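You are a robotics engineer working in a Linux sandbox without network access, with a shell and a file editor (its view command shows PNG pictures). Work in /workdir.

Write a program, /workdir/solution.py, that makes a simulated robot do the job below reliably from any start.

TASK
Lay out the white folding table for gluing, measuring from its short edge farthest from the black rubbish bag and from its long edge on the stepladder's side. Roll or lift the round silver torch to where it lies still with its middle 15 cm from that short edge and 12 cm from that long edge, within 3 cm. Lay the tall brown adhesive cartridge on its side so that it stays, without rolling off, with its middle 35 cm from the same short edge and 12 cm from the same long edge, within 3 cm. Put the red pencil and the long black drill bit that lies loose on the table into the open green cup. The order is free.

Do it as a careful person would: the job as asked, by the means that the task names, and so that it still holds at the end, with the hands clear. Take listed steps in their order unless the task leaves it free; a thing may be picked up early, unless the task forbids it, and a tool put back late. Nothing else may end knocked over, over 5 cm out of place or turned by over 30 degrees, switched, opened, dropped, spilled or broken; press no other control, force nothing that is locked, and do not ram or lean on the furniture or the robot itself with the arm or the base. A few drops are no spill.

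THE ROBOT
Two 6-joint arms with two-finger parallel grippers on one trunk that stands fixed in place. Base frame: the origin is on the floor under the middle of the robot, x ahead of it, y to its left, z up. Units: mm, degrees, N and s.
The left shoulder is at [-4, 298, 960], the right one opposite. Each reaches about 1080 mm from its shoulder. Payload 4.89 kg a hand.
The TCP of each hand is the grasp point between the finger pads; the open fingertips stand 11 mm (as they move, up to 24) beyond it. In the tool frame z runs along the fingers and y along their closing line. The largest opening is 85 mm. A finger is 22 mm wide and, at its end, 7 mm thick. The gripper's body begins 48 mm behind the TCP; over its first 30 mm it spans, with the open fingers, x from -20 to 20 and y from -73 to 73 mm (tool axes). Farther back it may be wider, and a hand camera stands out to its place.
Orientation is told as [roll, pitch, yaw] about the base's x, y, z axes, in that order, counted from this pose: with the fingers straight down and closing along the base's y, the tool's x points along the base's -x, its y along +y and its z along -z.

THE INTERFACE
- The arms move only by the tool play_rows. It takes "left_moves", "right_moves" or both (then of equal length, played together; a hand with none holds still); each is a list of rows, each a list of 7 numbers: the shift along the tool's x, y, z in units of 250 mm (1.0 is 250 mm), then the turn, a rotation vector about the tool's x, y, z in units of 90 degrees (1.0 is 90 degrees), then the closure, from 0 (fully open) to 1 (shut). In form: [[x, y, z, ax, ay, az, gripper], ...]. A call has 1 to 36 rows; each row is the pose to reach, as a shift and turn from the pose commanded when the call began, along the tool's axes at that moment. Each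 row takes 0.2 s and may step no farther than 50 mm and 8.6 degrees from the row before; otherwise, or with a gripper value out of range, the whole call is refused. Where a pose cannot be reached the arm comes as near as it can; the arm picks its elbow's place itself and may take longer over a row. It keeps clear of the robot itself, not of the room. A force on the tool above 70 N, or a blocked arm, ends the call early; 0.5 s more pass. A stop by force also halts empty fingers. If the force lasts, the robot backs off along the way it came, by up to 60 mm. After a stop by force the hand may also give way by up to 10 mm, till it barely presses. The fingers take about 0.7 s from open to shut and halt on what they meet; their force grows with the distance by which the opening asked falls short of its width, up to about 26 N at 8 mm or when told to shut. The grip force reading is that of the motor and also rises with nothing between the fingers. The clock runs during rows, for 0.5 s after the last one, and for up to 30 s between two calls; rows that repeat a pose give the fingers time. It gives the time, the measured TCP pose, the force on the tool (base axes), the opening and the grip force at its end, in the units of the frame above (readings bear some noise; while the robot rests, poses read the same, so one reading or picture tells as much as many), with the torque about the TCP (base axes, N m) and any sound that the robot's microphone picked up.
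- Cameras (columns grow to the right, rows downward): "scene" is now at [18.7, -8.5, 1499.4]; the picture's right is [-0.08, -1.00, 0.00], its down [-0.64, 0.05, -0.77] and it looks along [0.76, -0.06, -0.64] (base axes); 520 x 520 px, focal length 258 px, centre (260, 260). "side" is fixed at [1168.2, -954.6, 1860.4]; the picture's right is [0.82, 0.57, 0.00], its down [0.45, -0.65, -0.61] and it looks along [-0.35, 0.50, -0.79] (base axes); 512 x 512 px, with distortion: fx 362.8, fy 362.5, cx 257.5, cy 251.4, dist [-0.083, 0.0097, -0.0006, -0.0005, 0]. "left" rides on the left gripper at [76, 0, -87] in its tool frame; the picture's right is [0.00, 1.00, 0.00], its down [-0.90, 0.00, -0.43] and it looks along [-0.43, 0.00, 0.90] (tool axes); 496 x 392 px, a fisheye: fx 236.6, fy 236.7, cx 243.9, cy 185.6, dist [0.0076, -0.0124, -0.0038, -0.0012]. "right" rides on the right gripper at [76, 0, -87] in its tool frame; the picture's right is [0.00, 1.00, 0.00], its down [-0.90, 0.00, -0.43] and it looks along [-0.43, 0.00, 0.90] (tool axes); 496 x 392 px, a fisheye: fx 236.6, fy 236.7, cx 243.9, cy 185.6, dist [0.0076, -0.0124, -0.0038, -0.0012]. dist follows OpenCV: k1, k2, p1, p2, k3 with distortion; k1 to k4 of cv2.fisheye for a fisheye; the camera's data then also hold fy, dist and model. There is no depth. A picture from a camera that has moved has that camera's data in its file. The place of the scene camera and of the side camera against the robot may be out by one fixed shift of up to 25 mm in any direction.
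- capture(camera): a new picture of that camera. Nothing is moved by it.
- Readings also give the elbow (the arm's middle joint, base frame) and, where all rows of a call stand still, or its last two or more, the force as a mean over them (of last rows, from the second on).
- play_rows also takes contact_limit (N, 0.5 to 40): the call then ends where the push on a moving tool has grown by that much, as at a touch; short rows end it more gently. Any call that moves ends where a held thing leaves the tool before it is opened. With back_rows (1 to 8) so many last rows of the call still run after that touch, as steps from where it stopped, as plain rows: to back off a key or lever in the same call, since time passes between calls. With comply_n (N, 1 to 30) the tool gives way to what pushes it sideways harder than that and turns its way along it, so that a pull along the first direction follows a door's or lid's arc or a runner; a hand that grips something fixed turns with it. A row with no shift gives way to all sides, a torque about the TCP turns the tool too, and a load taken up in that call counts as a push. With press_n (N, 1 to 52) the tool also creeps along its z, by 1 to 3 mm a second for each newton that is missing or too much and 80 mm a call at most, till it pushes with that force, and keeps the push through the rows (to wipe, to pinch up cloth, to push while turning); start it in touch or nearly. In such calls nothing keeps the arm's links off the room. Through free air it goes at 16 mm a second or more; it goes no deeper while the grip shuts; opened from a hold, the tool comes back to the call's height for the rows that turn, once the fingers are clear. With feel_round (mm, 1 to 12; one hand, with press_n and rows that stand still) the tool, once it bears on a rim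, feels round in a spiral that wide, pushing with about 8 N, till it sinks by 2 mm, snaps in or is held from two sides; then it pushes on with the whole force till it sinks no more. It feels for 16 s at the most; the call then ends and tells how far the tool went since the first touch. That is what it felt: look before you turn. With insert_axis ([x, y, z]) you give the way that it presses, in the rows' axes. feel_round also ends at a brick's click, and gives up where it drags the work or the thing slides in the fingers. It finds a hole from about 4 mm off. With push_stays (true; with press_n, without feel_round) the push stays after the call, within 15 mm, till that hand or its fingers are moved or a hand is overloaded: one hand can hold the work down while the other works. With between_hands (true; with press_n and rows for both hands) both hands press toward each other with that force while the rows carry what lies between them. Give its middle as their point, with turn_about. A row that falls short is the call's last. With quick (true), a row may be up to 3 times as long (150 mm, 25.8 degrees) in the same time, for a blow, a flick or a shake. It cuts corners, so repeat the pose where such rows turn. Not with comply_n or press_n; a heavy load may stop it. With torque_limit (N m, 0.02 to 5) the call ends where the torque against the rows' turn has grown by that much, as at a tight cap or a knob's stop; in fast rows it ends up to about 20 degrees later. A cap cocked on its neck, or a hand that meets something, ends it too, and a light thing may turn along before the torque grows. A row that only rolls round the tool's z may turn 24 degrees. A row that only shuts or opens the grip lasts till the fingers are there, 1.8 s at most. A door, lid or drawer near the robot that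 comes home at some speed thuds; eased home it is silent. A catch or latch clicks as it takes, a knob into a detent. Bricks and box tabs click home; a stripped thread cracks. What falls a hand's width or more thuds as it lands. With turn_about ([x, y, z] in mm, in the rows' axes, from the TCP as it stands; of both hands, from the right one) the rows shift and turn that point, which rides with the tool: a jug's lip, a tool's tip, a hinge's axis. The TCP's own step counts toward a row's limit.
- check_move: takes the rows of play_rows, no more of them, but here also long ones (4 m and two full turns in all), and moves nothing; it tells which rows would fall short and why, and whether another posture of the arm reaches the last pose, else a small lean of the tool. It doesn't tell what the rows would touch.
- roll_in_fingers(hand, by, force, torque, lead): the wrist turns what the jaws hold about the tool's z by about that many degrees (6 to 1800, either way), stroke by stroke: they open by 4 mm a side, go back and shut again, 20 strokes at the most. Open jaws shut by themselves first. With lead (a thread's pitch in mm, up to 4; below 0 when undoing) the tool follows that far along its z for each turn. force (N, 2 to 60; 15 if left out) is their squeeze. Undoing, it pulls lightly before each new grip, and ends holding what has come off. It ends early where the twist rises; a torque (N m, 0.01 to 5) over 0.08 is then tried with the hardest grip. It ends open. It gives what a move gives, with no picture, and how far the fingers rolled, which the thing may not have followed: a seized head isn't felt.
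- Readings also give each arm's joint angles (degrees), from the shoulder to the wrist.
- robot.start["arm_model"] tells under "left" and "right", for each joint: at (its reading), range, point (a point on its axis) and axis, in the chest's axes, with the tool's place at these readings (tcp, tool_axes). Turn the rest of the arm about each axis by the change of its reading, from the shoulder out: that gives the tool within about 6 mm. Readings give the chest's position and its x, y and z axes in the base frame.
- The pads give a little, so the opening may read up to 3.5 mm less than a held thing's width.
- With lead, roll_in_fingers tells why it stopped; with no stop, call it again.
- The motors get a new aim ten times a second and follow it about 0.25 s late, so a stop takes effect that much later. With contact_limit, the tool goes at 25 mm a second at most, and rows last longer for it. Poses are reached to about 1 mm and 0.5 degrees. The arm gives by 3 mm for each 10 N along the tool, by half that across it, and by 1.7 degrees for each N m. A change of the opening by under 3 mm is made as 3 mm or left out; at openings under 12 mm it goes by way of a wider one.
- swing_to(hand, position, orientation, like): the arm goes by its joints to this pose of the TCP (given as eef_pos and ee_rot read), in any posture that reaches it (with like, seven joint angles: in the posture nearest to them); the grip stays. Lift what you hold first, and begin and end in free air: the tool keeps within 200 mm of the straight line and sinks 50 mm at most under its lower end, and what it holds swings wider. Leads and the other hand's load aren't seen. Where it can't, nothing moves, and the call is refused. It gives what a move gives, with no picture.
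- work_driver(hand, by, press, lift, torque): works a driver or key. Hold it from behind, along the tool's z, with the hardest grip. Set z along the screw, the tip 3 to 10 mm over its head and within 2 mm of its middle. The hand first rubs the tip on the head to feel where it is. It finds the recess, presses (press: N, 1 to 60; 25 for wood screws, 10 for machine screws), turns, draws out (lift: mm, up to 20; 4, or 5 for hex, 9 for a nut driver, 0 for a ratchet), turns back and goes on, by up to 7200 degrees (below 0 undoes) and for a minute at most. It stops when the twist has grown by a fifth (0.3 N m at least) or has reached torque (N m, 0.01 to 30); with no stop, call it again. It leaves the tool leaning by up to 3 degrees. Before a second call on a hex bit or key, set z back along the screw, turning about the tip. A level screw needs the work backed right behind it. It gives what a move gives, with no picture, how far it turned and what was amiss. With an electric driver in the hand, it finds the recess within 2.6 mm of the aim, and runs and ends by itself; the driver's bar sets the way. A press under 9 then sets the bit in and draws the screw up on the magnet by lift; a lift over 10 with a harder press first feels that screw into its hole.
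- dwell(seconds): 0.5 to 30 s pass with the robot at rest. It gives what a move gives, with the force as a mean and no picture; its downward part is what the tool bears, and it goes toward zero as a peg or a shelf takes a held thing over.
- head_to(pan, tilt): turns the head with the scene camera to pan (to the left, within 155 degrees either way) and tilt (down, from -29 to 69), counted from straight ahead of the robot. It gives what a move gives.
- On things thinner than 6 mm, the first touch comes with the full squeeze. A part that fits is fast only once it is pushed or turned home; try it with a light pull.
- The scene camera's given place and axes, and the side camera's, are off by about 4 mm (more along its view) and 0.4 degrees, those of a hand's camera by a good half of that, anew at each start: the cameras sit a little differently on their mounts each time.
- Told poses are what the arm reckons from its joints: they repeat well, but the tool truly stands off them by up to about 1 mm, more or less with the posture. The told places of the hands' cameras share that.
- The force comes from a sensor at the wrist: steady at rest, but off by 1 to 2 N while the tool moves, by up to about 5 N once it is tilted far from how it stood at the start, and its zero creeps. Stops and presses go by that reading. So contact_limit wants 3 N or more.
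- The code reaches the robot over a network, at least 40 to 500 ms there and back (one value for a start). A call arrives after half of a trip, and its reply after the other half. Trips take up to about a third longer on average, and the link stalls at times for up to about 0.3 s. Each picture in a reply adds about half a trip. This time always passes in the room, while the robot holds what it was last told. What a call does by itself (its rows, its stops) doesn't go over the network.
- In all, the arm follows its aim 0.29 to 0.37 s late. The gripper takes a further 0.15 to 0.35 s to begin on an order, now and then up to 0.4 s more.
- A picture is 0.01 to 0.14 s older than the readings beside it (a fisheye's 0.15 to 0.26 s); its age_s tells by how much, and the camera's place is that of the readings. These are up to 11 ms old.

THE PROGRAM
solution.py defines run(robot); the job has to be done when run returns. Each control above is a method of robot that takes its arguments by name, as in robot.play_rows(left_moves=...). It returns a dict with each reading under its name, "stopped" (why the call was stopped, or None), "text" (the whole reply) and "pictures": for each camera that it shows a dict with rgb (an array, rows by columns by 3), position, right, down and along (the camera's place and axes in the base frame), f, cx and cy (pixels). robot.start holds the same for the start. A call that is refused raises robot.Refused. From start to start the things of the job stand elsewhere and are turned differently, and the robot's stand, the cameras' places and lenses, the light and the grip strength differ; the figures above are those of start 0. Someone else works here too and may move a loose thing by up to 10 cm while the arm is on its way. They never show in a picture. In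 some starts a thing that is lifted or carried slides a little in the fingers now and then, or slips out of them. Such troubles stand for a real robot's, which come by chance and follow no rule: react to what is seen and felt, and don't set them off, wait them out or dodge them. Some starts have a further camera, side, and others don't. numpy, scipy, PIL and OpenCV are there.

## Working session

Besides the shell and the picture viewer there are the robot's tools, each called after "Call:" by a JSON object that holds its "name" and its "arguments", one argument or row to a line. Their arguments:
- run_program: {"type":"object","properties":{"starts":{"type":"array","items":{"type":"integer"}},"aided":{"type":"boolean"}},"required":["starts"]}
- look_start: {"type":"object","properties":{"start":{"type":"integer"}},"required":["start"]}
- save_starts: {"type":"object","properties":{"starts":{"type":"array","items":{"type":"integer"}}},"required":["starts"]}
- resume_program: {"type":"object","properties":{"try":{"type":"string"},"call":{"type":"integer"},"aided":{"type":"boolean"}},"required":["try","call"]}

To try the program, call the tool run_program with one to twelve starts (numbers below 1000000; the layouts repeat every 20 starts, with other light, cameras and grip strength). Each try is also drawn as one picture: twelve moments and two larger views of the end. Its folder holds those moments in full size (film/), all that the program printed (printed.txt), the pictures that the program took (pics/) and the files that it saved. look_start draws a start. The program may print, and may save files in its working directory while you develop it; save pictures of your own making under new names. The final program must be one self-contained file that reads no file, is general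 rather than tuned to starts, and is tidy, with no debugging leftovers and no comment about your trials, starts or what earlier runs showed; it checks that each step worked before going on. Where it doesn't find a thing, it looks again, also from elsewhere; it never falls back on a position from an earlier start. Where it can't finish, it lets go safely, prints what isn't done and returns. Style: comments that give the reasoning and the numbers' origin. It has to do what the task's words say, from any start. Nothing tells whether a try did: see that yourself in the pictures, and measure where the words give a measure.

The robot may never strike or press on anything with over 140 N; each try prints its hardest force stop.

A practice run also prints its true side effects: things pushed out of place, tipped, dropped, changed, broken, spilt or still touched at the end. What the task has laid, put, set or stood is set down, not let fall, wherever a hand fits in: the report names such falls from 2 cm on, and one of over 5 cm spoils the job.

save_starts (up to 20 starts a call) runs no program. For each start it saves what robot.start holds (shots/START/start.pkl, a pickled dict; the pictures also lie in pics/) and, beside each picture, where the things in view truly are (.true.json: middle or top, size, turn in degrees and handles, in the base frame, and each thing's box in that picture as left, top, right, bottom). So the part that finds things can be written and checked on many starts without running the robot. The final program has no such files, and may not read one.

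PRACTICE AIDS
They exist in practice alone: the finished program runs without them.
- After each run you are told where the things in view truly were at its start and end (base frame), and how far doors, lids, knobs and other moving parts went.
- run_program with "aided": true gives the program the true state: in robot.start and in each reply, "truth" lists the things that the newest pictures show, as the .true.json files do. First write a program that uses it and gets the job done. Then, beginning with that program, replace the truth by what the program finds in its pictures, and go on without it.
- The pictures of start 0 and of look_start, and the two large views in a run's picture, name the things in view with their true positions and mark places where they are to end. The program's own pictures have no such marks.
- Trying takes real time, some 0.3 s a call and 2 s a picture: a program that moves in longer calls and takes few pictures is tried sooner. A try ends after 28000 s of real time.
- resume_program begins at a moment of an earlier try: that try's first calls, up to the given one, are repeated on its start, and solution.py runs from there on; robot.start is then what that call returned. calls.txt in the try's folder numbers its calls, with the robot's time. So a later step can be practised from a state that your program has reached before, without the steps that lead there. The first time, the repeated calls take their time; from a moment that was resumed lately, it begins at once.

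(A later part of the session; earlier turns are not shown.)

Call:
{"name": "run_program", "arguments": {
  "starts": [111,112,113,114,115,116]
}}

```text
start 111: the program ran to its end; ended at 463 s after 241 calls; force stops 0; side effects: none; picture: runs/025_start111/film.png
truly, at the start (base frame, mm): torch middle [831.0, 368.0, 902.0], turned 0.0 degrees; folding table top [894.0, -200.0, 880.0], turned -90.0 degrees; adhesive cartridge middle [924.0, -124.0, 1022.0], turned 107.0 degrees; carpenter pencil middle [738.0, -164.0, 883.0], turned -20.0 degrees; green parts cup middle [753.0, -28.0, 935.0], turned -113.0 degrees; twist drill bit middle [631.0, -447.0, 884.0], turned 95.0 degrees
truly, at the end (base frame, mm): torch middle [717.0, 265.0, 902.0], turned 0.0 degrees; folding table top [894.0, -200.0, 880.0], turned -90.0 degrees; adhesive cartridge middle [702.0, 49.0, 904.0], turned -116.0 degrees; carpenter pencil middle [735.0, -51.0, 950.0], turned -66.0 degrees; green parts cup middle [735.0, -56.0, 935.0], turned -112.0 degrees; twist drill bit middle [735.0, -56.0, 900.0], turned 113.0 degrees; impact driver middle [730.0, -550.0, 1018.0], turned 10.0 degrees; impact driver direction switch middle [741.0, -552.0, 1039.0], slid to 0.0 (shut 0.0, open 7.0); impact driver trigger middle [763.0, -544.0, 1025.0], slid to -0.0 (shut 0.0, open 8.0); impact driver chuck middle [809.0, -536.0, 1071.0], turned to 0.0 degrees (shut 0.0, open 360.0); impact driver battery middle [735.0, -549.0, 908.0], turned 10.0 degrees
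truly, parts that move: impact driver direction switch slides from 0 (shut) to 7 (open) mm: 0 at the start, 0 to 0 on the way, 0 at the end; impact driver trigger slides from 0 (shut) to 8 (open) mm: -0 at the start, -0 to -0 on the way, -0 at the end; impact driver chuck turns from 0 (shut) to 360 (open) degrees: 0 at the start, 0 to 0 on the way, 0 at the end; open hinge carton front flap turns from 0 (shut) to 120 (open) degrees: 62 at the start, 61.8 to 62 on the way, 61.8 at the end; organizer left latch turns from 0 (shut) to 60 (open) degrees: 0 at the start, 0 to 0 on the way, 0 at the end; open hinge carton right flap turns from 0 (shut) to 120 (open) degrees: 92 at the start, 92 to 92 on the way, 92 at the end; impact driver battery release catch turns from 0 (shut) to 14 (open) degrees: -0 at the start, -0 to -0 on the way, -0 at the end; organizer right latch turns from 0 (shut) to 60 (open) degrees: 0 at the start, 0 to 0 on the way, 0 at the end
Trying again: the bit is not where it was.
The table is laid out.

start 112: the program ran to its end; ended at 368 s after 191 calls; force stops 0; side effects: none; picture: runs/025_start112/film.png
truly, at the start (base frame, mm): torch middle [768.0, 304.0, 902.0], turned 0.0 degrees; folding table top [894.0, -200.0, 880.0], turned -90.0 degrees; adhesive cartridge middle [908.0, -101.0, 1022.0], turned -63.0 degrees; carpenter pencil middle [780.0, -130.0, 883.0], turned -177.0 degrees; green parts cup middle [658.0, -33.0, 935.0], turned 74.0 degrees; twist drill bit middle [617.0, -500.0, 884.0], turned 83.0 degrees
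truly, at the end (base frame, mm): torch middle [717.0, 262.0, 902.0], turned 0.0 degrees; folding table top [894.0, -200.0, 880.0], turned -90.0 degrees; adhesive cartridge middle [703.0, 62.0, 904.0], turned 51.0 degrees; carpenter pencil middle [655.0, -30.0, 950.0], turned 118.0 degrees; green parts cup middle [658.0, -33.0, 935.0], turned 74.0 degrees; twist drill bit middle [658.0, -33.0, 900.0], turned 119.0 degrees; impact driver middle [730.0, -550.0, 1018.0], turned 10.0 degrees; impact driver direction switch middle [741.0, -552.0, 1039.0], slid to 0.0 (shut 0.0, open 7.0); impact driver trigger middle [763.0, -544.0, 1025.0], slid to -0.0 (shut 0.0, open 8.0); impact driver chuck middle [809.0, -536.0, 1071.0], turned to 0.0 degrees (shut 0.0, open 360.0); impact driver battery middle [735.0, -549.0, 908.0], turned 10.0 degrees
truly, parts that move: impact driver direction switch slides from 0 (shut) to 7 (open) mm: 0 at the start, 0 to 0 on the way, 0 at the end; impact driver trigger slides from 0 (shut) to 8 (open) mm: -0 at the start, -0 to -0 on the way, -0 at the end; impact driver chuck turns from 0 (shut) to 360 (open) degrees: 0 at the start, 0 to 0 on the way, 0 at the end; open hinge carton front flap turns from 0 (shut) to 120 (open) degrees: 62 at the start, 61.8 to 62 on the way, 61.8 at the end; open hinge carton right flap turns from 0 (shut) to 120 (open) degrees: 92 at the start, 92 to 92 on the way, 92 at the end; impact driver battery release catch turns from 0 (shut) to 14 (open) degrees: -0 at the start, -0 to -0 on the way, -0 at the end; organizer right latch turns from 0 (shut) to 60 (open) degrees: 0 at the start, 0 to 0 on the way, 0 at the end; organizer left latch turns from 0 (shut) to 60 (open) degrees: 0 at the start, 0 to 0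 on the way, 0 at the end
The table is laid out.

start 113: the program ran to its end; ended at 438 s after 250 calls; force stops 0; side effects: none; picture: runs/025_start113/film.png
truly, at the start (base frame, mm): torch middle [777.0, 277.0, 902.0], turned 0.0 degrees; folding table top [894.0, -150.0, 880.0], turned -90.0 degrees; adhesive cartridge middle [919.0, -55.0, 1022.0], turned 180.0 degrees; carpenter pencil middle [654.0, -66.0, 883.0], turned 2.0 degrees; green parts cup middle [727.0, 23.0, 935.0], turned 172.0 degrees; twist drill bit middle [620.0, -396.0, 884.0], turned -85.0 degrees; cedar shim middle [710.0, -185.0, 884.0], turned 6.0 degrees; cedar shim middle [715.0, -225.0, 884.0], turned 9.0 degrees; lid middle [880.0, -165.0, 1120.0], turned -115.0 degrees
truly, at the end (base frame, mm): torch middle [719.0, 316.0, 902.0], turned 0.0 degrees; folding table top [894.0, -150.0, 880.0], turned -90.0 degrees; adhesive cartridge middle [709.0, 108.0, 903.0], turned -120.0 degrees; carpenter pencil middle [726.0, -13.0, 939.0], turned 127.0 degrees; green parts cup middle [728.0, 1.0, 935.0], turned 162.0 degrees; twist drill bit middle [728.0, 0.0, 899.0], turned -63.0 degrees; impact driver middle [730.0, -500.0, 1018.0], turned 10.0 degrees; impact driver trigger middle [763.0, -494.0, 1025.0], slid to -0.0 (shut 0.0, open 8.0); impact driver chuck middle [809.0, -486.0, 1071.0], turned to 0.0 degrees (shut 0.0, open 360.0); impact driver battery middle [735.0, -499.0, 908.0], turned 10.0 degrees
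truly, parts that move: impact driver trigger slides from 0 (shut) to 8 (open) mm: -0 at the start, -0 to -0 on the way, -0 at the end; impact driver chuck turns from 0 (shut) to 360 (open) degrees: 0 at the start, 0 to 0 on the way, 0 at the end; open hinge carton front flap turns from 0 (shut) to 120 (open) degrees: 62 at the start, 61.8 to 62 on the way, 61.8 at the end; impact driver direction switch slides from 0 (shut) to 7 (open) mm: 0 at the start, 0 to 0 on the way, 0 at the end; organizer left latch turns from 0 (shut) to 60 (open) degrees: 0 at the start, 0 to 0 on the way, 0 at the end; open hinge carton right flap turns from 0 (shut) to 120 (open) degrees: 92 at the start, 92 to 92 on the way, 92 at the end; organizer right latch turns from 0 (shut) to 60 (open) degrees: 0 at the start, 0 to 0 on the way, 0 at the end; impact driver battery release catch turns from 0 (shut) to 14 (open) degrees: -0 at the start, -0 to -0 on the way, -0 at the end
Trying again: the fingers did not close on the pencil.
The table is laid out.

start 114: the program ran to its end; ended at 518 s after 236 calls; force stops 0; side effects: none; picture: runs/025_start114/film.png
truly, at the start (base frame, mm): torch middle [759.0, 332.0, 902.0], turned 0.0 degrees; folding table top [844.0, -150.0, 880.0], turned -90.0 degrees; adhesive cartridge middle [875.0, -57.0, 1022.0], turned 33.0 degrees; carpenter pencil middle [603.0, -75.0, 883.0], turned 5.0 degrees; green parts cup middle [669.0, 22.0, 935.0], turned -176.0 degrees; twist drill bit middle [645.0, -573.0, 884.0], turned -4.0 degrees; hinge pack middle [810.0, 175.0, 919.0], turned 9.0 degrees
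truly, at the end (base frame, mm): torch middle [669.0, 318.0, 902.0], turned 0.0 degrees; folding table top [844.0, -150.0, 880.0], turned -90.0 degrees; adhesive cartridge middle [655.0, 108.0, 904.0], turned 65.0 degrees; carpenter pencil middle [645.0, -1.0, 940.0], turned 49.0 degrees; green parts cup middle [654.0, 9.0, 935.0], turned -176.0 degrees; twist drill bit middle [654.0, 10.0, 900.0], turned 139.0 degrees; impact driver middle [680.0, -500.0, 1018.0], turned 10.0 degrees; impact driver direction switch middle [691.0, -502.0, 1039.0], slid to 0.0 (shut 0.0, open 7.0); impact driver trigger middle [713.0, -494.0, 1025.0], slid to -0.0 (shut 0.0, open 8.0); impact driver chuck middle [759.0, -486.0, 1071.0], turned to 0.0 degrees (shut 0.0, open 360.0); impact driver battery middle [685.0, -499.0, 908.0], turned 10.0 degrees; impact driver battery release catch middle [744.0, -489.0, 908.0], turned to -0.0 degrees (shut 0.0, open 14.0)
truly, parts that move: impact driver direction switch slides from 0 (shut) to 7 (open) mm: 0 at the start, 0 to 0 on the way, 0 at the end; impact driver trigger slides from 0 (shut) to 8 (open) mm: -0 at the start, -0 to -0 on the way, -0 at the end; impact driver chuck turns from 0 (shut) to 360 (open) degrees: 0 at the start, 0 to 0 on the way, 0 at the end; impact driver battery release catch turns from 0 (shut) to 14 (open) degrees: -0 at the start, -0 to -0 on the way, -0 at the end; open hinge carton front flap turns from 0 (shut) to 120 (open) degrees: 62 at the start, 61.8 to 62 on the way, 61.8 at the end; organizer left latch turns from 0 (shut) to 60 (open) degrees: 0 at the start, 0 to 0 on the way, 0 at the end; open hinge carton right flap turns from 0 (shut) to 120 (open) degrees: 92 at the start, 92 to 92 on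 the way, 92 at the end; organizer right latch turns from 0 (shut) to 60 (open) degrees: 0 at the start, 0 to 0 on the way, 0 at the end
The table is laid out.

start 115: the program ran to its end; ended at 430 s after 245 calls; force stops 0; side effects: none; picture: runs/025_start115/film.png
truly, at the start (base frame, mm): torch middle [765.0, 259.0, 902.0], turned 0.0 degrees; folding table top [894.0, -200.0, 880.0], turned -90.0 degrees; adhesive cartridge middle [920.0, -104.0, 1022.0], turned 114.0 degrees; carpenter pencil middle [738.0, -164.0, 883.0], turned -20.0 degrees; green parts cup middle [707.0, -20.0, 935.0], turned -72.0 degrees; twist drill bit middle [625.0, -410.0, 884.0], turned -86.0 degrees
truly, at the end (base frame, mm): torch middle [718.0, 260.0, 902.0], turned 0.0 degrees; folding table top [894.0, -200.0, 880.0], turned -90.0 degrees; adhesive cartridge middle [708.0, 56.0, 903.0], turned -125.0 degrees; carpenter pencil middle [687.0, -51.0, 937.0], turned 55.0 degrees; green parts cup middle [686.0, -42.0, 935.0], turned -72.0 degrees; twist drill bit middle [686.0, -42.0, 898.0], turned -116.0 degrees; impact driver middle [730.0, -550.0, 1018.0], turned 10.0 degrees; impact driver trigger middle [763.0, -544.0, 1025.0], slid to -0.0 (shut 0.0, open 8.0); impact driver chuck middle [809.0, -536.0, 1071.0], turned to 0.0 degrees (shut 0.0, open 360.0); impact driver battery middle [735.0, -549.0, 908.0], turned 10.0 degrees
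truly, parts that move: impact driver chuck turns from 0 (shut) to 360 (open) degrees: 0 at the start, 0 to 0 on the way, 0 at the end; open hinge carton front flap turns from 0 (shut) to 120 (open) degrees: 62 at the start, 61.7 to 62 on the way, 61.7 at the end; impact driver trigger slides from 0 (shut) to 8 (open) mm: -0 at the start, -0 to -0 on the way, -0 at the end; impact driver direction switch slides from 0 (shut) to 7 (open) mm: 0 at the start, 0 to 0 on the way, 0 at the end; open hinge carton right flap turns from 0 (shut) to 120 (open) degrees: 92 at the start, 92 to 92 on the way, 92 at the end; impact driver battery release catch turns from 0 (shut) to 14 (open) degrees: -0 at the start, -0 to -0 on the way, -0 at the end; organizer right latch turns from 0 (shut) to 60 (open) degrees: 0 at the start, 0 to 0 on the way, 0 at the end; organizer left latch turns from 0 (shut) to 60 (open) degrees: 0 at the start, 0 to 0 on the way, 0 at the end
Trying again: the torch slipped out of the fingers.
The table is laid out.

start 116: the program ran to its end; ended at 495 s after 256 calls; force stops 0; side effects: none; picture: runs/025_start116/film.png
truly, at the start (base frame, mm): torch middle [764.0, 382.0, 902.0], turned 0.0 degrees; adhesive cartridge middle [917.0, -52.0, 1022.0], turned 47.0 degrees; carpenter pencil middle [738.0, -114.0, 883.0], turned -20.0 degrees; green parts cup middle [705.0, -1.0, 935.0], turned -24.0 degrees; twist drill bit middle [634.0, -551.0, 884.0], turned 96.0 degrees
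truly, at the end (base frame, mm): torch middle [718.0, 316.0, 902.0], turned -1.0 degrees; folding table top [894.0, -150.0, 880.0], turned -90.0 degrees; adhesive cartridge middle [703.0, 112.0, 903.0], turned 50.0 degrees; carpenter pencil middle [698.0, -25.0, 941.0], turned -52.0 degrees; green parts cup middle [707.0, -38.0, 935.0], turned -8.0 degrees; twist drill bit middle [707.0, -38.0, 900.0], turned -143.0 degrees; impact driver middle [730.0, -500.0, 1018.0], turned 10.0 degrees; impact driver direction switch middle [741.0, -502.0, 1039.0], slid to 0.0 (shut 0.0, open 7.0); impact driver trigger middle [763.0, -494.0, 1025.0], slid to -0.0 (shut 0.0, open 8.0); impact driver chuck middle [809.0, -486.0, 1071.0], turned to 0.0 degrees (shut 0.0, open 360.0); impact driver battery middle [735.0, -499.0, 908.0], turned 10.0 degrees
truly, parts that move: impact driver direction switch slides from 0 (shut) to 7 (open) mm: 0 at the start, 0 to 0 on the way, 0 at the end; impact driver trigger slides from 0 (shut) to 8 (open) mm: -0 at the start, -0 to -0 on the way, -0 at the end; impact driver chuck turns from 0 (shut) to 360 (open) degrees: 0 at the start, 0 to 0 on the way, 0 at the end; open hinge carton front flap turns from 0 (shut) to 120 (open) degrees: 62 at the start, 61.8 to 62 on the way, 61.8 at the end; organizer left latch turns from 0 (shut) to 60 (open) degrees: 0 at the start, 0 to 0 on the way, 0 at the end; open hinge carton right flap turns from 0 (shut) to 120 (open) degrees: 92 at the start, 92 to 92 on the way, 92 at the end; impact driver battery release catch turns from 0 (shut) to 14 (open) degrees: -0 at the start, -0 to -0 on the way, -0 at the end; organizer right latch turns from 0 (shut) to 60 (open) degrees: 0 at the start, 0 to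 0 on the way, 0 at the end
Trying again: the bit is not where it was.
The table is laid out.
```

```bash
cd /workdir && cmp solution.py sol_v4.py && echo same && wc -l solution.py && sed -n 1,60p solution.py
```

```text
same
1680 solution.py
"""Lay out the folding table for gluing.

The hand cameras survey the table: its edges, the five things of the job and a height map of
everything else. Then each thing is gripped, carried and set down along a path that is checked
against that picture of the table, with a new look before every grip and after every release.
All lengths are in mm, angles in degrees, forces in N; poses are 4 x 4 matrices in the base frame.
"""
import itertools
from collections import Counter, namedtuple
from functools import cache, partial

import cv2
import numpy as np
from scipy import ndimage
from scipy.spatial.transform import Rotation

# The table, as measured: height of its top over the floor, width and length.
TOP, TABLE_WIDTH, TABLE_LENGTH = 880.0, 600.0, 1220.0
# Goals from the task: (from the long edge, from the short edge), each good within 30 mm.
GOALS = {"torch": (120.0, 150.0), "cartridge": (120.0, 350.0)}
GOAL_AIM = 16.0      # how far off the goal a thing may be planned, to find room for it
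GOAL_CHECK = 22.0    # how far off it may be seen at the end: the rest of the 30 mm is for the camera
CUP_SHIFT, CUP_TURN = 40.0, 20.0   # the cup may end 50 mm and 30 degrees off; the rest is margin
CROWDED = 60.0       # the cost of a plan that comes within about 6 mm of something
MOST_ATTEMPTS = 10   # after so many tries a thing is left, so that the others still get their turn
X, Y, Z = np.eye(3)


class Setback(Exception):
    """A step did not go as planned; the table is looked at again and the step tried anew."""


# ---------------------------------------------------------------------------------- geometry

def unit(v):
    return v / np.maximum(np.linalg.norm(v, axis=-1, keepdims=True), 1e-9)


def shift(by):
    """Pose(s) that only shift."""
    by = np.asarray(by, float)
    out = np.tile(np.eye(4), by.shape[:-1] + (1, 1))
    out[..., :3, 3] = by
    return out


def turn(axis, degrees):
    """Pose(s) that only turn about one axis through the origin."""
    angle = np.radians(np.asarray(degrees, float))[..., None, None]
    k = np.zeros((4, 4))
    k[:3, :3] = np.cross(np.eye(3), axis)
    return np.eye(4) + np.sin(angle) * k + (1 - np.cos(angle)) * (k @ k)


def apply(poses, points):
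    """Points (n, 3) carried along by pose(s): (..., n, 3)."""
    return points @ np.swapaxes(poses[..., :3, :3], -1, -2) + poses[..., None, :3, 3]


def upright(x, y, z, yaw):
```

Call:
{"name": "run_program", "arguments": {
  "starts": [117,118,119,120,121,123]
}}

```text
start 117: the program ran to its end; ended at 377 s after 193 calls; force stops 0; side effects: none; picture: runs/026_start117/film.png
truly, at the start (base frame, mm): torch middle [751.0, 371.0, 902.0], turned 0.0 degrees; folding table top [894.0, -150.0, 880.0], turned -90.0 degrees; adhesive cartridge middle [923.0, -53.0, 1022.0], turned -50.0 degrees; carpenter pencil middle [738.0, -114.0, 883.0], turned -20.0 degrees; green parts cup middle [646.0, -12.0, 935.0], turned 93.0 degrees; twist drill bit middle [625.0, -360.0, 884.0], turned -86.0 degrees; cedar shim middle [710.0, -185.0, 884.0], turned 6.0 degrees; cedar shim middle [715.0, -225.0, 884.0], turned 9.0 degrees
truly, at the end (base frame, mm): torch middle [716.0, 311.0, 902.0], turned 0.0 degrees; folding table top [894.0, -150.0, 880.0], turned -90.0 degrees; adhesive cartridge middle [701.0, 106.0, 904.0], turned 30.0 degrees; carpenter pencil middle [633.0, -27.0, 955.0], turned 49.0 degrees; green parts cup middle [646.0, -12.0, 935.0], turned 93.0 degrees; twist drill bit middle [647.0, -12.0, 900.0], turned -131.0 degrees; impact driver middle [730.0, -500.0, 1018.0], turned 10.0 degrees; impact driver trigger middle [763.0, -494.0, 1025.0], slid to -0.0 (shut 0.0, open 8.0); impact driver chuck middle [809.0, -486.0, 1071.0], turned to 0.0 degrees (shut 0.0, open 360.0); impact driver battery middle [735.0, -499.0, 908.0], turned 10.0 degrees
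truly, parts that move: impact driver trigger slides from 0 (shut) to 8 (open) mm: -0 at the start, -0 to -0 on the way, -0 at the end; impact driver chuck turns from 0 (shut) to 360 (open) degrees: 0 at the start, 0 to 0 on the way, 0 at the end; open hinge carton front flap turns from 0 (shut) to 120 (open) degrees: 62 at the start, 61.9 to 62 on the way, 61.9 at the end; impact driver direction switch slides from 0 (shut) to 7 (open) mm: 0 at the start, 0 to 0 on the way, 0 at the end; open hinge carton right flap turns from 0 (shut) to 120 (open) degrees: 92 at the start, 92 to 92 on the way, 92 at the end; impact driver battery release catch turns from 0 (shut) to 14 (open) degrees: -0 at the start, -0 to -0 on the way, -0 at the end; organizer right latch turns from 0 (shut) to 60 (open) degrees: 0 at the start, 0 to 0 on the way, 0 at the end; organizer left latch turns from 0 (shut) to 60 (open) degrees: 0 at the start, 0 to 0 on the way, 0 at the end
The table is laid out.

start 118: the program ran to its end; ended at 429 s after 233 calls; force stops 0; side effects: none; picture: runs/026_start118/film.png
truly, at the start (base frame, mm): torch middle [800.0, 291.0, 902.0], turned 0.0 degrees; folding table top [894.0, -200.0, 880.0], turned -90.0 degrees; adhesive cartridge middle [916.0, -91.0, 1022.0], turned -89.0 degrees; carpenter pencil middle [738.0, -164.0, 883.0], turned -20.0 degrees; green parts cup middle [641.0, -47.0, 935.0], turned -89.0 degrees; twist drill bit middle [625.0, -410.0, 884.0], turned -86.0 degrees
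truly, at the end (base frame, mm): torch middle [718.0, 262.0, 902.0], turned -1.0 degrees; folding table top [894.0, -200.0, 880.0], turned -90.0 degrees; adhesive cartridge middle [705.0, 64.0, 904.0], turned 30.0 degrees; carpenter pencil middle [627.0, -30.0, 943.0], turned -43.0 degrees; green parts cup middle [641.0, -44.0, 935.0], turned -89.0 degrees; twist drill bit middle [641.0, -44.0, 900.0], turned -134.0 degrees; impact driver middle [730.0, -550.0, 1018.0], turned 10.0 degrees; impact driver trigger middle [763.0, -544.0, 1025.0], slid to -0.0 (shut 0.0, open 8.0); impact driver chuck middle [809.0, -536.0, 1071.0], turned to 0.0 degrees (shut 0.0, open 360.0); impact driver battery middle [735.0, -549.0, 908.0], turned 10.0 degrees
truly, parts that move: impact driver chuck turns from 0 (shut) to 360 (open) degrees: 0 at the start, 0 to 0 on the way, 0 at the end; open hinge carton front flap turns from 0 (shut) to 120 (open) degrees: 62 at the start, 61.8 to 62 on the way, 61.8 at the end; impact driver trigger slides from 0 (shut) to 8 (open) mm: -0 at the start, -0 to -0 on the way, -0 at the end; impact driver direction switch slides from 0 (shut) to 7 (open) mm: 0 at the start, 0 to 0 on the way, 0 at the end; open hinge carton right flap turns from 0 (shut) to 120 (open) degrees: 92 at the start, 92 to 92 on the way, 92 at the end; impact driver battery release catch turns from 0 (shut) to 14 (open) degrees: -0 at the start, -0 to -0 on the way, -0 at the end; organizer right latch turns from 0 (shut) to 60 (open) degrees: 0 at the start, 0 to 0 on the way, 0 at the end; organizer left latch turns from 0 (shut) to 60 (open) degrees: 0 at the start, 0 to 0 on the way, 0 at the end
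Trying again: the pencil is not where it was.
Trying again: the cup met something before it was down.
The table is laid out.

start 119: the program ran to its end; ended at 358 s after 194 calls; force stops 0; side effects: none; picture: runs/026_start119/film.png
truly, at the start (base frame, mm): torch middle [762.0, 333.0, 902.0], turned 0.0 degrees; adhesive cartridge middle [813.0, -71.0, 1022.0], turned 13.0 degrees; carpenter pencil middle [634.0, -111.0, 883.0], turned -13.0 degrees; green parts cup middle [646.0, -10.0, 935.0], turned -100.0 degrees; twist drill bit middle [582.0, -480.0, 884.0], turned 76.0 degrees; lid middle [830.0, -165.0, 1120.0], turned -115.0 degrees; cedar shim middle [660.0, -185.0, 884.0], turned 6.0 degrees; cedar shim middle [665.0, -225.0, 884.0], turned 9.0 degrees; impact driver middle [680.0, -500.0, 1018.0], turned 10.0 degrees; impact driver direction switch middle [691.0, -502.0, 1039.0], slid to 0.0 (shut 0.0, open 7.0); plinth clip pack middle [705.0, -340.0, 896.0], turned 22.0 degrees; impact driver trigger middle [713.0, -494.0, 1025.0], slid to -0.0 (shut 0.0, open 8.0); impact driver chuck middle [759.0, -486.0, 1071.0], turned to 0.0 degrees (shut 0.0, open 360.0); organizer left latch middle [807.0, -290.0, 957.0], turned to 0.0 degrees (shut 0.0, open 60.0); water bottle middle [830.0, -165.0, 1001.0], turned -115.0 degrees; organizer right latch middle [802.0, -420.0, 957.0], turned to 0.0 degrees (shut 0.0, open 60.0)
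truly, at the end (base frame, mm): torch middle [669.0, 312.0, 902.0], turned -1.0 degrees; folding table top [844.0, -150.0, 880.0], turned -90.0 degrees; adhesive cartridge middle [651.0, 105.0, 904.0], turned 60.0 degrees; carpenter pencil middle [639.0, -4.0, 938.0], turned -57.0 degrees; green parts cup middle [646.0, -10.0, 935.0], turned -100.0 degrees; twist drill bit middle [646.0, -10.0, 900.0], turned -145.0 degrees; impact driver middle [680.0, -500.0, 1018.0], turned 10.0 degrees; impact driver direction switch middle [691.0, -502.0, 1039.0], slid to 0.0 (shut 0.0, open 7.0); impact driver trigger middle [713.0, -494.0, 1025.0], slid to -0.0 (shut 0.0, open 8.0); impact driver chuck middle [759.0, -486.0, 1071.0], turned to 0.0 degrees (shut 0.0, open 360.0); impact driver battery middle [685.0, -499.0, 908.0], turned 10.0 degrees; impact driver battery release catch middle [744.0, -489.0, 908.0], turned to -0.0 degrees (shut 0.0, open 14.0)
truly, parts that move: impact driver direction switch slides from 0 (shut) to 7 (open) mm: 0 at the start, 0 to 0 on the way, 0 at the end; impact driver trigger slides from 0 (shut) to 8 (open) mm: -0 at the start, -0 to -0 on the way, -0 at the end; impact driver chuck turns from 0 (shut) to 360 (open) degrees: 0 at the start, 0 to 0 on the way, 0 at the end; organizer left latch turns from 0 (shut) to 60 (open) degrees: 0 at the start, 0 to 0 on the way, 0 at the end; organizer right latch turns from 0 (shut) to 60 (open) degrees: 0 at the start, 0 to 0 on the way, 0 at the end; impact driver battery release catch turns from 0 (shut) to 14 (open) degrees: -0 at the start, -0 to -0 on the way, -0 at the end; open hinge carton front flap turns from 0 (shut) to 120 (open) degrees: 62 at the start, 61.8 to 62 on the way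, 61.8 at the end; open hinge carton right flap turns from 0 (shut) to 120 (open) degrees: 92 at the start, 92 to 92 on the way, 92 at the end
The table is laid out.

start 120: the program ran to its end; ended at 359 s after 211 calls; force stops 0; side effects: none; picture: runs/026_start120/film.png
truly, at the start (base frame, mm): torch middle [766.0, 287.0, 902.0], turned 0.0 degrees; folding table top [894.0, -200.0, 880.0], turned -90.0 degrees; adhesive cartridge middle [895.0, -105.0, 1022.0], turned -74.0 degrees; carpenter pencil middle [654.0, -168.0, 883.0], turned 4.0 degrees; green parts cup middle [742.0, -33.0, 935.0], turned -156.0 degrees; twist drill bit middle [625.0, -410.0, 884.0], turned -86.0 degrees; cedar shim middle [710.0, -235.0, 884.0], turned 6.0 degrees; cedar shim middle [715.0, -275.0, 884.0], turned 9.0 degrees; lid middle [880.0, -215.0, 1120.0], turned -115.0 degrees; impact driver middle [730.0, -550.0, 1018.0], turned 10.0 degrees; impact driver direction switch middle [741.0, -552.0, 1039.0], slid to 0.0 (shut 0.0, open 7.0); plinth clip pack middle [755.0, -390.0, 896.0], turned 22.0 degrees; impact driver trigger middle [763.0, -544.0, 1025.0], slid to -0.0 (shut 0.0, open 8.0); impact driver chuck middle [809.0, -536.0, 1071.0], turned to 0.0 degrees (shut 0.0, open 360.0)
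truly, at the end (base frame, mm): torch middle [720.0, 267.0, 902.0], turned 0.0 degrees; folding table top [894.0, -200.0, 880.0], turned -90.0 degrees; adhesive cartridge middle [702.0, 59.0, 904.0], turned 59.0 degrees; carpenter pencil middle [724.0, -76.0, 940.0], turned 68.0 degrees; green parts cup middle [741.0, -71.0, 935.0], turned -172.0 degrees; twist drill bit middle [740.0, -70.0, 900.0], turned -127.0 degrees; impact driver middle [730.0, -550.0, 1018.0], turned 10.0 degrees; impact driver trigger middle [763.0, -544.0, 1025.0], slid to -0.0 (shut 0.0, open 8.0); impact driver chuck middle [809.0, -536.0, 1071.0], turned to 0.0 degrees (shut 0.0, open 360.0); impact driver battery middle [735.0, -549.0, 908.0], turned 10.0 degrees
truly, parts that move: impact driver direction switch slides from 0 (shut) to 7 (open) mm: 0 at the start, 0 to 0 on the way, 0 at the end; impact driver trigger slides from 0 (shut) to 8 (open) mm: -0 at the start, -0 to -0 on the way, -0 at the end; impact driver chuck turns from 0 (shut) to 360 (open) degrees: 0 at the start, 0 to 0 on the way, 0 at the end; open hinge carton front flap turns from 0 (shut) to 120 (open) degrees: 62 at the start, 61.8 to 62 on the way, 61.8 at the end; organizer left latch turns from 0 (shut) to 60 (open) degrees: 0 at the start, 0 to 0 on the way, 0 at the end; open hinge carton right flap turns from 0 (shut) to 120 (open) degrees: 92 at the start, 92 to 92 on the way, 92 at the end; impact driver battery release catch turns from 0 (shut) to 14 (open) degrees: -0 at the start, -0 to -0 on the way, -0 at the end; organizer right latch turns from 0 (shut) to 60 (open) degrees: 0 at the start, 0 to 0 on the way, 0 at the end
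The table is laid out.

start 121: the program ran to its end; ended at 324 s after 195 calls; force stops 0; side effects: none; picture: runs/026_start121/film.png
truly, at the start (base frame, mm): torch middle [743.0, 338.0, 902.0], turned 0.0 degrees; folding table top [894.0, -200.0, 880.0], turned -90.0 degrees; adhesive cartridge middle [877.0, -115.0, 1022.0], turned -135.0 degrees; carpenter pencil middle [628.0, -19.0, 883.0], turned -105.0 degrees; green parts cup middle [729.0, -50.0, 935.0], turned 92.0 degrees; twist drill bit middle [618.0, -449.0, 884.0], turned 97.0 degrees
truly, at the end (base frame, mm): torch middle [719.0, 270.0, 902.0], turned 0.0 degrees; folding table top [894.0, -200.0, 880.0], turned -90.0 degrees; adhesive cartridge middle [700.0, 55.0, 903.0], turned -115.0 degrees; carpenter pencil middle [748.0, -46.0, 940.0], turned -117.0 degrees; green parts cup middle [730.0, -49.0, 935.0], turned 92.0 degrees; twist drill bit middle [730.0, -50.0, 900.0], turned 47.0 degrees; impact driver middle [730.0, -550.0, 1018.0], turned 10.0 degrees; impact driver direction switch middle [741.0, -552.0, 1039.0], slid to 0.0 (shut 0.0, open 7.0); impact driver trigger middle [763.0, -544.0, 1025.0], slid to -0.0 (shut 0.0, open 8.0); impact driver chuck middle [809.0, -536.0, 1071.0], turned to 0.0 degrees (shut 0.0, open 360.0); impact driver battery middle [735.0, -549.0, 908.0], turned 10.0 degrees
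truly, parts that move: impact driver trigger slides from 0 (shut) to 8 (open) mm: -0 at the start, -0 to -0 on the way, -0 at the end; impact driver chuck turns from 0 (shut) to 360 (open) degrees: 0 at the start, 0 to 0 on the way, 0 at the end; open hinge carton front flap turns from 0 (shut) to 120 (open) degrees: 62 at the start, 61.8 to 62 on the way, 61.8 at the end; impact driver direction switch slides from 0 (shut) to 7 (open) mm: 0 at the start, 0 to 0 on the way, 0 at the end; organizer left latch turns from 0 (shut) to 60 (open) degrees: 0 at the start, 0 to 0 on the way, 0 at the end; open hinge carton right flap turns from 0 (shut) to 120 (open) degrees: 92 at the start, 92 to 92 on the way, 92 at the end; organizer right latch turns from 0 (shut) to 60 (open) degrees: 0 at the start, 0 to 0 on the way, 0 at the end; impact driver battery release catch turns from 0 (shut) to 14 (open) degrees: -0 at the start, -0 to -0 on the way, -0 at the end
The table is laid out.

start 123: the program ran to its end; ended at 527 s after 280 calls; force stops 0; side effects: none; picture: runs/026_start123/film.png
truly, at the start (base frame, mm): torch middle [668.0, 228.0, 902.0], turned 0.0 degrees; folding table top [844.0, -200.0, 880.0], turned -90.0 degrees; adhesive cartridge middle [850.0, -101.0, 1022.0], turned -164.0 degrees; carpenter pencil middle [688.0, -164.0, 883.0], turned -20.0 degrees; green parts cup middle [685.0, 1.0, 935.0], turned 180.0 degrees; twist drill bit middle [566.0, -447.0, 884.0], turned 101.0 degrees; lid middle [830.0, -215.0, 1120.0], turned -115.0 degrees; cedar shim middle [660.0, -235.0, 884.0], turned 6.0 degrees; cedar shim middle [665.0, -275.0, 884.0], turned 9.0 degrees; impact driver middle [680.0, -550.0, 1018.0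], turned 10.0 degrees; impact driver direction switch middle [691.0, -552.0, 1039.0], slid to 0.0 (shut 0.0, open 7.0); impact driver chuck middle [759.0, -536.0, 1071.0], turned to 0.0 degrees (shut 0.0, open 360.0); impact driver trigger middle [713.0, -544.0, 1025.0], slid to -0.0 (shut 0.0, open 8.0); plinth clip pack middle [705.0, -390.0, 896.0], turned 22.0 degrees; organizer left latch middle [807.0, -340.0, 957.0], turned to 0.0 degrees (shut 0.0, open 60.0); water bottle middle [830.0, -215.0, 1001.0], turned -115.0 degrees
truly, at the end (base frame, mm): torch middle [670.0, 267.0, 902.0], turned -1.0 degrees; folding table top [844.0, -200.0, 880.0], turned -90.0 degrees; adhesive cartridge middle [650.0, 67.0, 903.0], turned 169.0 degrees; carpenter pencil middle [708.0, -11.0, 940.0], turned 34.0 degrees; green parts cup middle [716.0, -4.0, 935.0], turned 170.0 degrees; twist drill bit middle [716.0, -4.0, 900.0], turned 125.0 degrees; impact driver middle [680.0, -550.0, 1018.0], turned 10.0 degrees; impact driver trigger middle [713.0, -544.0, 1025.0], slid to -0.0 (shut 0.0, open 8.0); impact driver chuck middle [759.0, -536.0, 1071.0], turned to 0.0 degrees (shut 0.0, open 360.0); impact driver battery middle [685.0, -549.0, 908.0], turned 10.0 degrees; plinth clip pack middle [705.0, -390.0, 896.0], turned 22.0 degrees; impact driver battery release catch middle [744.0, -539.0, 908.0], turned to -0.0 degrees (shut 0.0, open 14.0); organizer right latch middle [802.0, -470.0, 957.0], turned to 0.0 degrees (shut 0.0, open 60.0)
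truly, parts that move: impact driver direction switch slides from 0 (shut) to 7 (open) mm: 0 at the start, 0 to 0 on the way, 0 at the end; impact driver chuck turns from 0 (shut) to 360 (open) degrees: 0 at the start, 0 to 0 on the way, 0 at the end; impact driver trigger slides from 0 (shut) to 8 (open) mm: -0 at the start, -0 to -0 on the way, -0 at the end; organizer left latch turns from 0 (shut) to 60 (open) degrees: 0 at the start, 0 to 0 on the way, 0 at the end; impact driver battery release catch turns from 0 (shut) to 14 (open) degrees: -0 at the start, -0 to -0 on the way, -0 at the end; organizer right latch turns from 0 (shut) to 60 (open) degrees: 0 at the start, 0 to 0 on the way, 0 at the end; open hinge carton front flap turns from 0 (shut) to 120 (open) degrees: 62 at the start, 61.8 to 62 on the way, 61.8 at the end; open hinge carton right flap turns from 0 (shut) to 120 (open) degrees: 92 at the start, 92 to 92 on the way, 92 at the end
Trying again: the torch is not where it was.
Trying again: the cartridge is not where it was.
The table is laid out.
```

```bash
cd /workdir && python3 - <<'E'
import numpy as np
R={117:((894,-150),(716,311),(701,106),(646,-12,93),(646,-12,93),(633,-27),(647,-12)),
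118:((894,-200),(718,262),(705,64),(641,-47,-89),(641,-44,-89),(627,-30),(641,-44)),
119:((844,-150),(669,312),(651,105),(646,-10,-100),(646,-10,-100),(639,-4),(646,-10)),
120:((894,-200),(720,267),(702,59),(742,-33,-156),(741,-71,-172),(724,-76),(740,-70)),
121:((894,-200),(719,270),(700,55),(729,-50,92),(730,-49,92),(748,-46),(730,-50)),
123:((844,-200),(670,267),(650,67),(685,1,180),(716,-4,170),(708,-11),(716,-4))}
d=lambda a,b: round(float(np.hypot(a[0]-b[0],a[1]-b[1])),1)
for s,(t,to,ca,c0,c1,p,b) in R.items():
    x,y=t[0]-300+120,t[1]+610
    print(s,'torch',d(to,(x,y-150)),'cartridge',d(ca,(x,y-350)),'cup',d(c0,c1),c1[2]-c0[2],'pencil/bit from cup axis',d(p,c1),d(b,c1))
E
cmp solution.py sol_v4.py && echo unchanged; grep -nE "truth|open\(|pickle|\.json|imwrite|\.save\(" solution.py
```

```text
117 torch 2.2 cartridge 13.6 cup 0.0 0 pencil/bit from cup axis 19.8 1.0
118 torch 4.5 cartridge 9.8 cup 3.0 0 pencil/bit from cup axis 19.8 0.0
119 torch 5.4 cartridge 13.9 cup 0.0 0 pencil/bit from cup axis 9.2 0.0
120 torch 9.2 cartridge 12.0 cup 38.0 -16 pencil/bit from cup axis 17.7 1.4
121 torch 11.2 cartridge 14.9 cup 1.4 0 pencil/bit from cup axis 18.2 1.0
123 torch 9.2 cartridge 15.7 cup 31.4 -10 pencil/bit from cup axis 10.6 0.0
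unchanged
```

View /workdir/runs/026_start118/film.png

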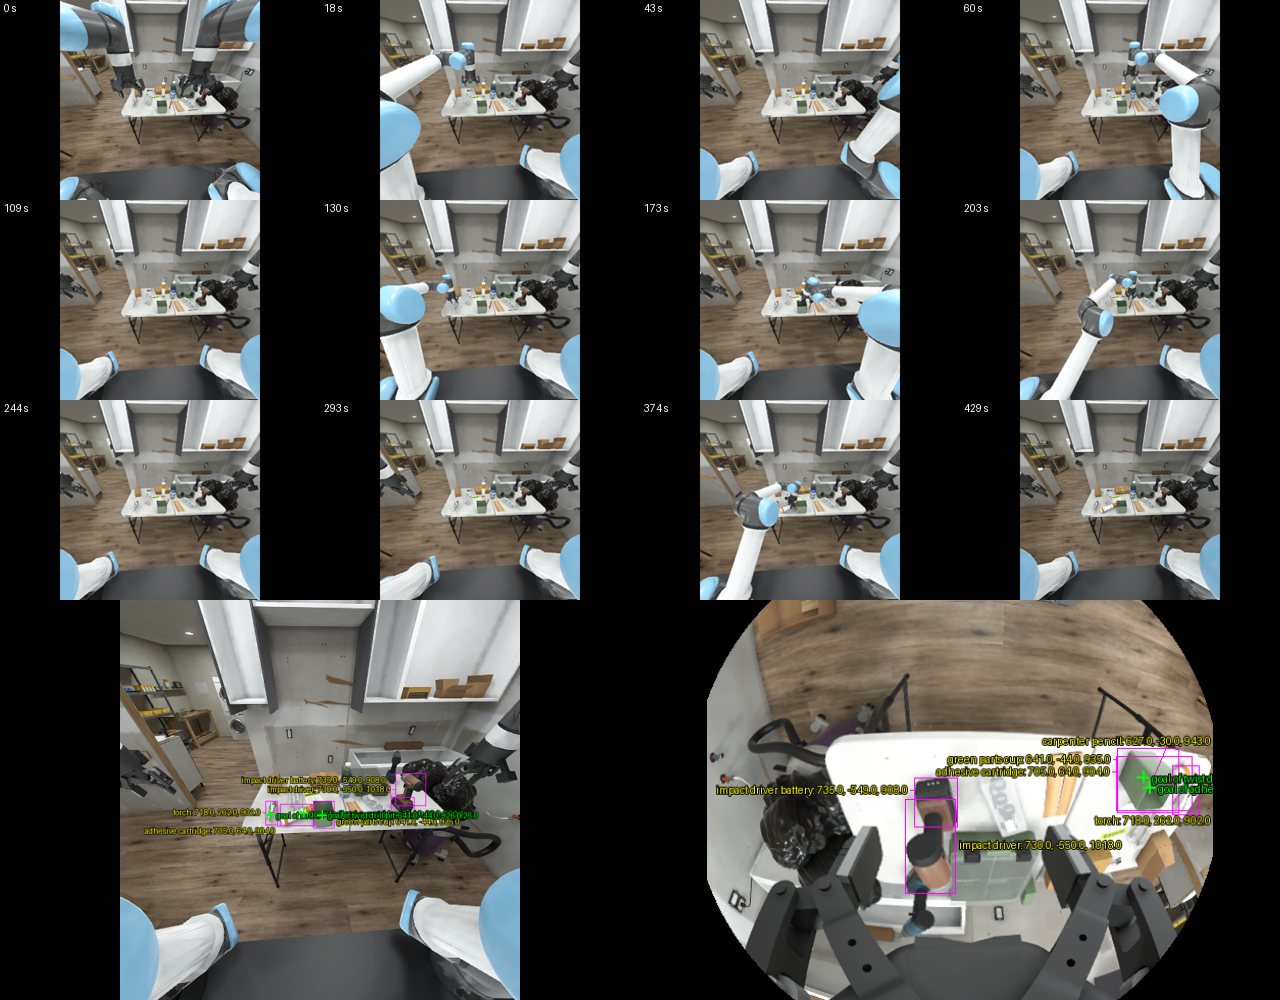

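View /workdir/runs/026_start123/film.png

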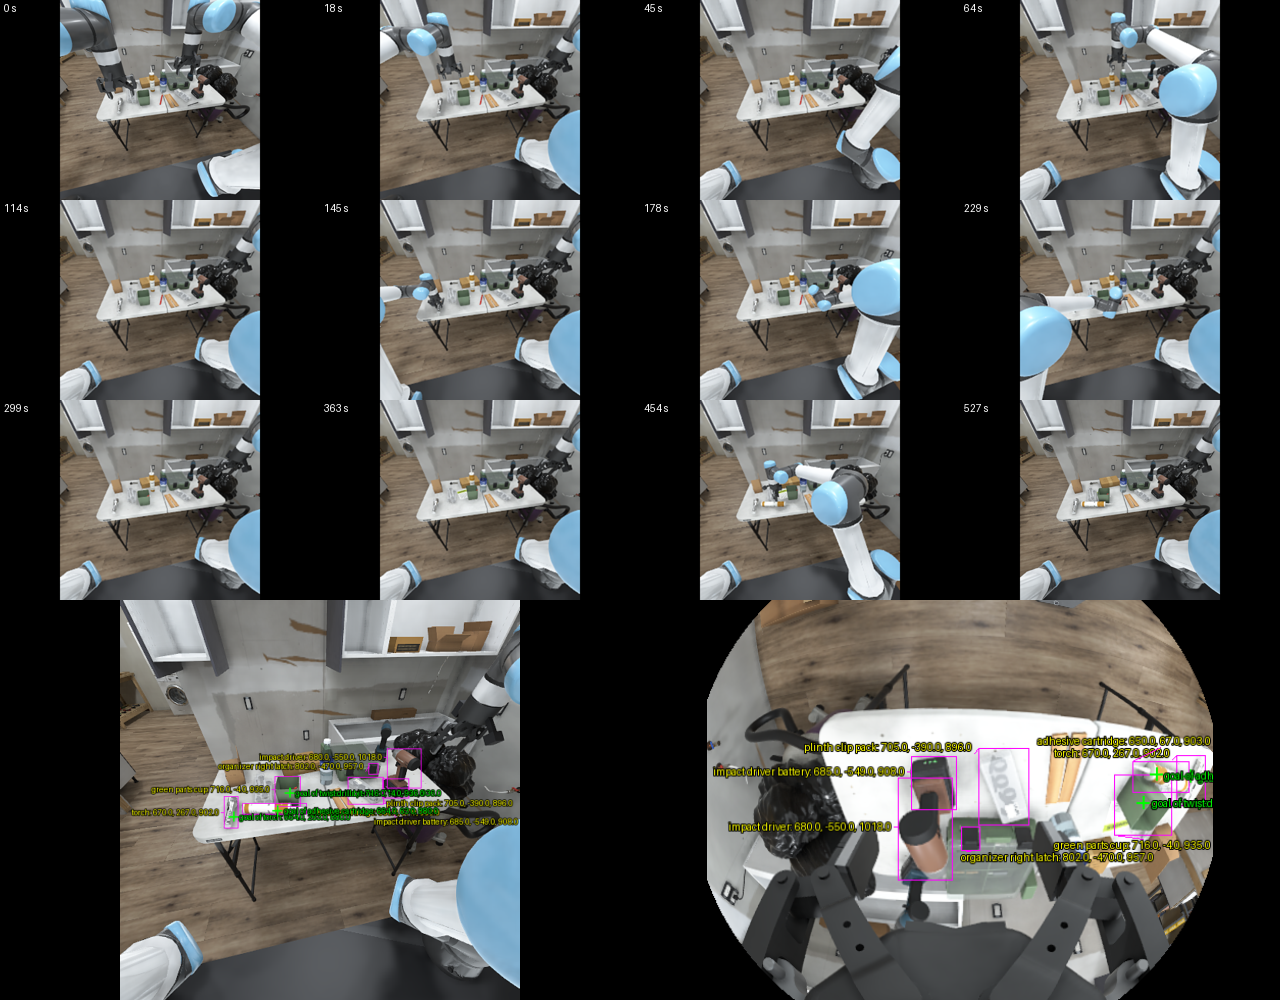

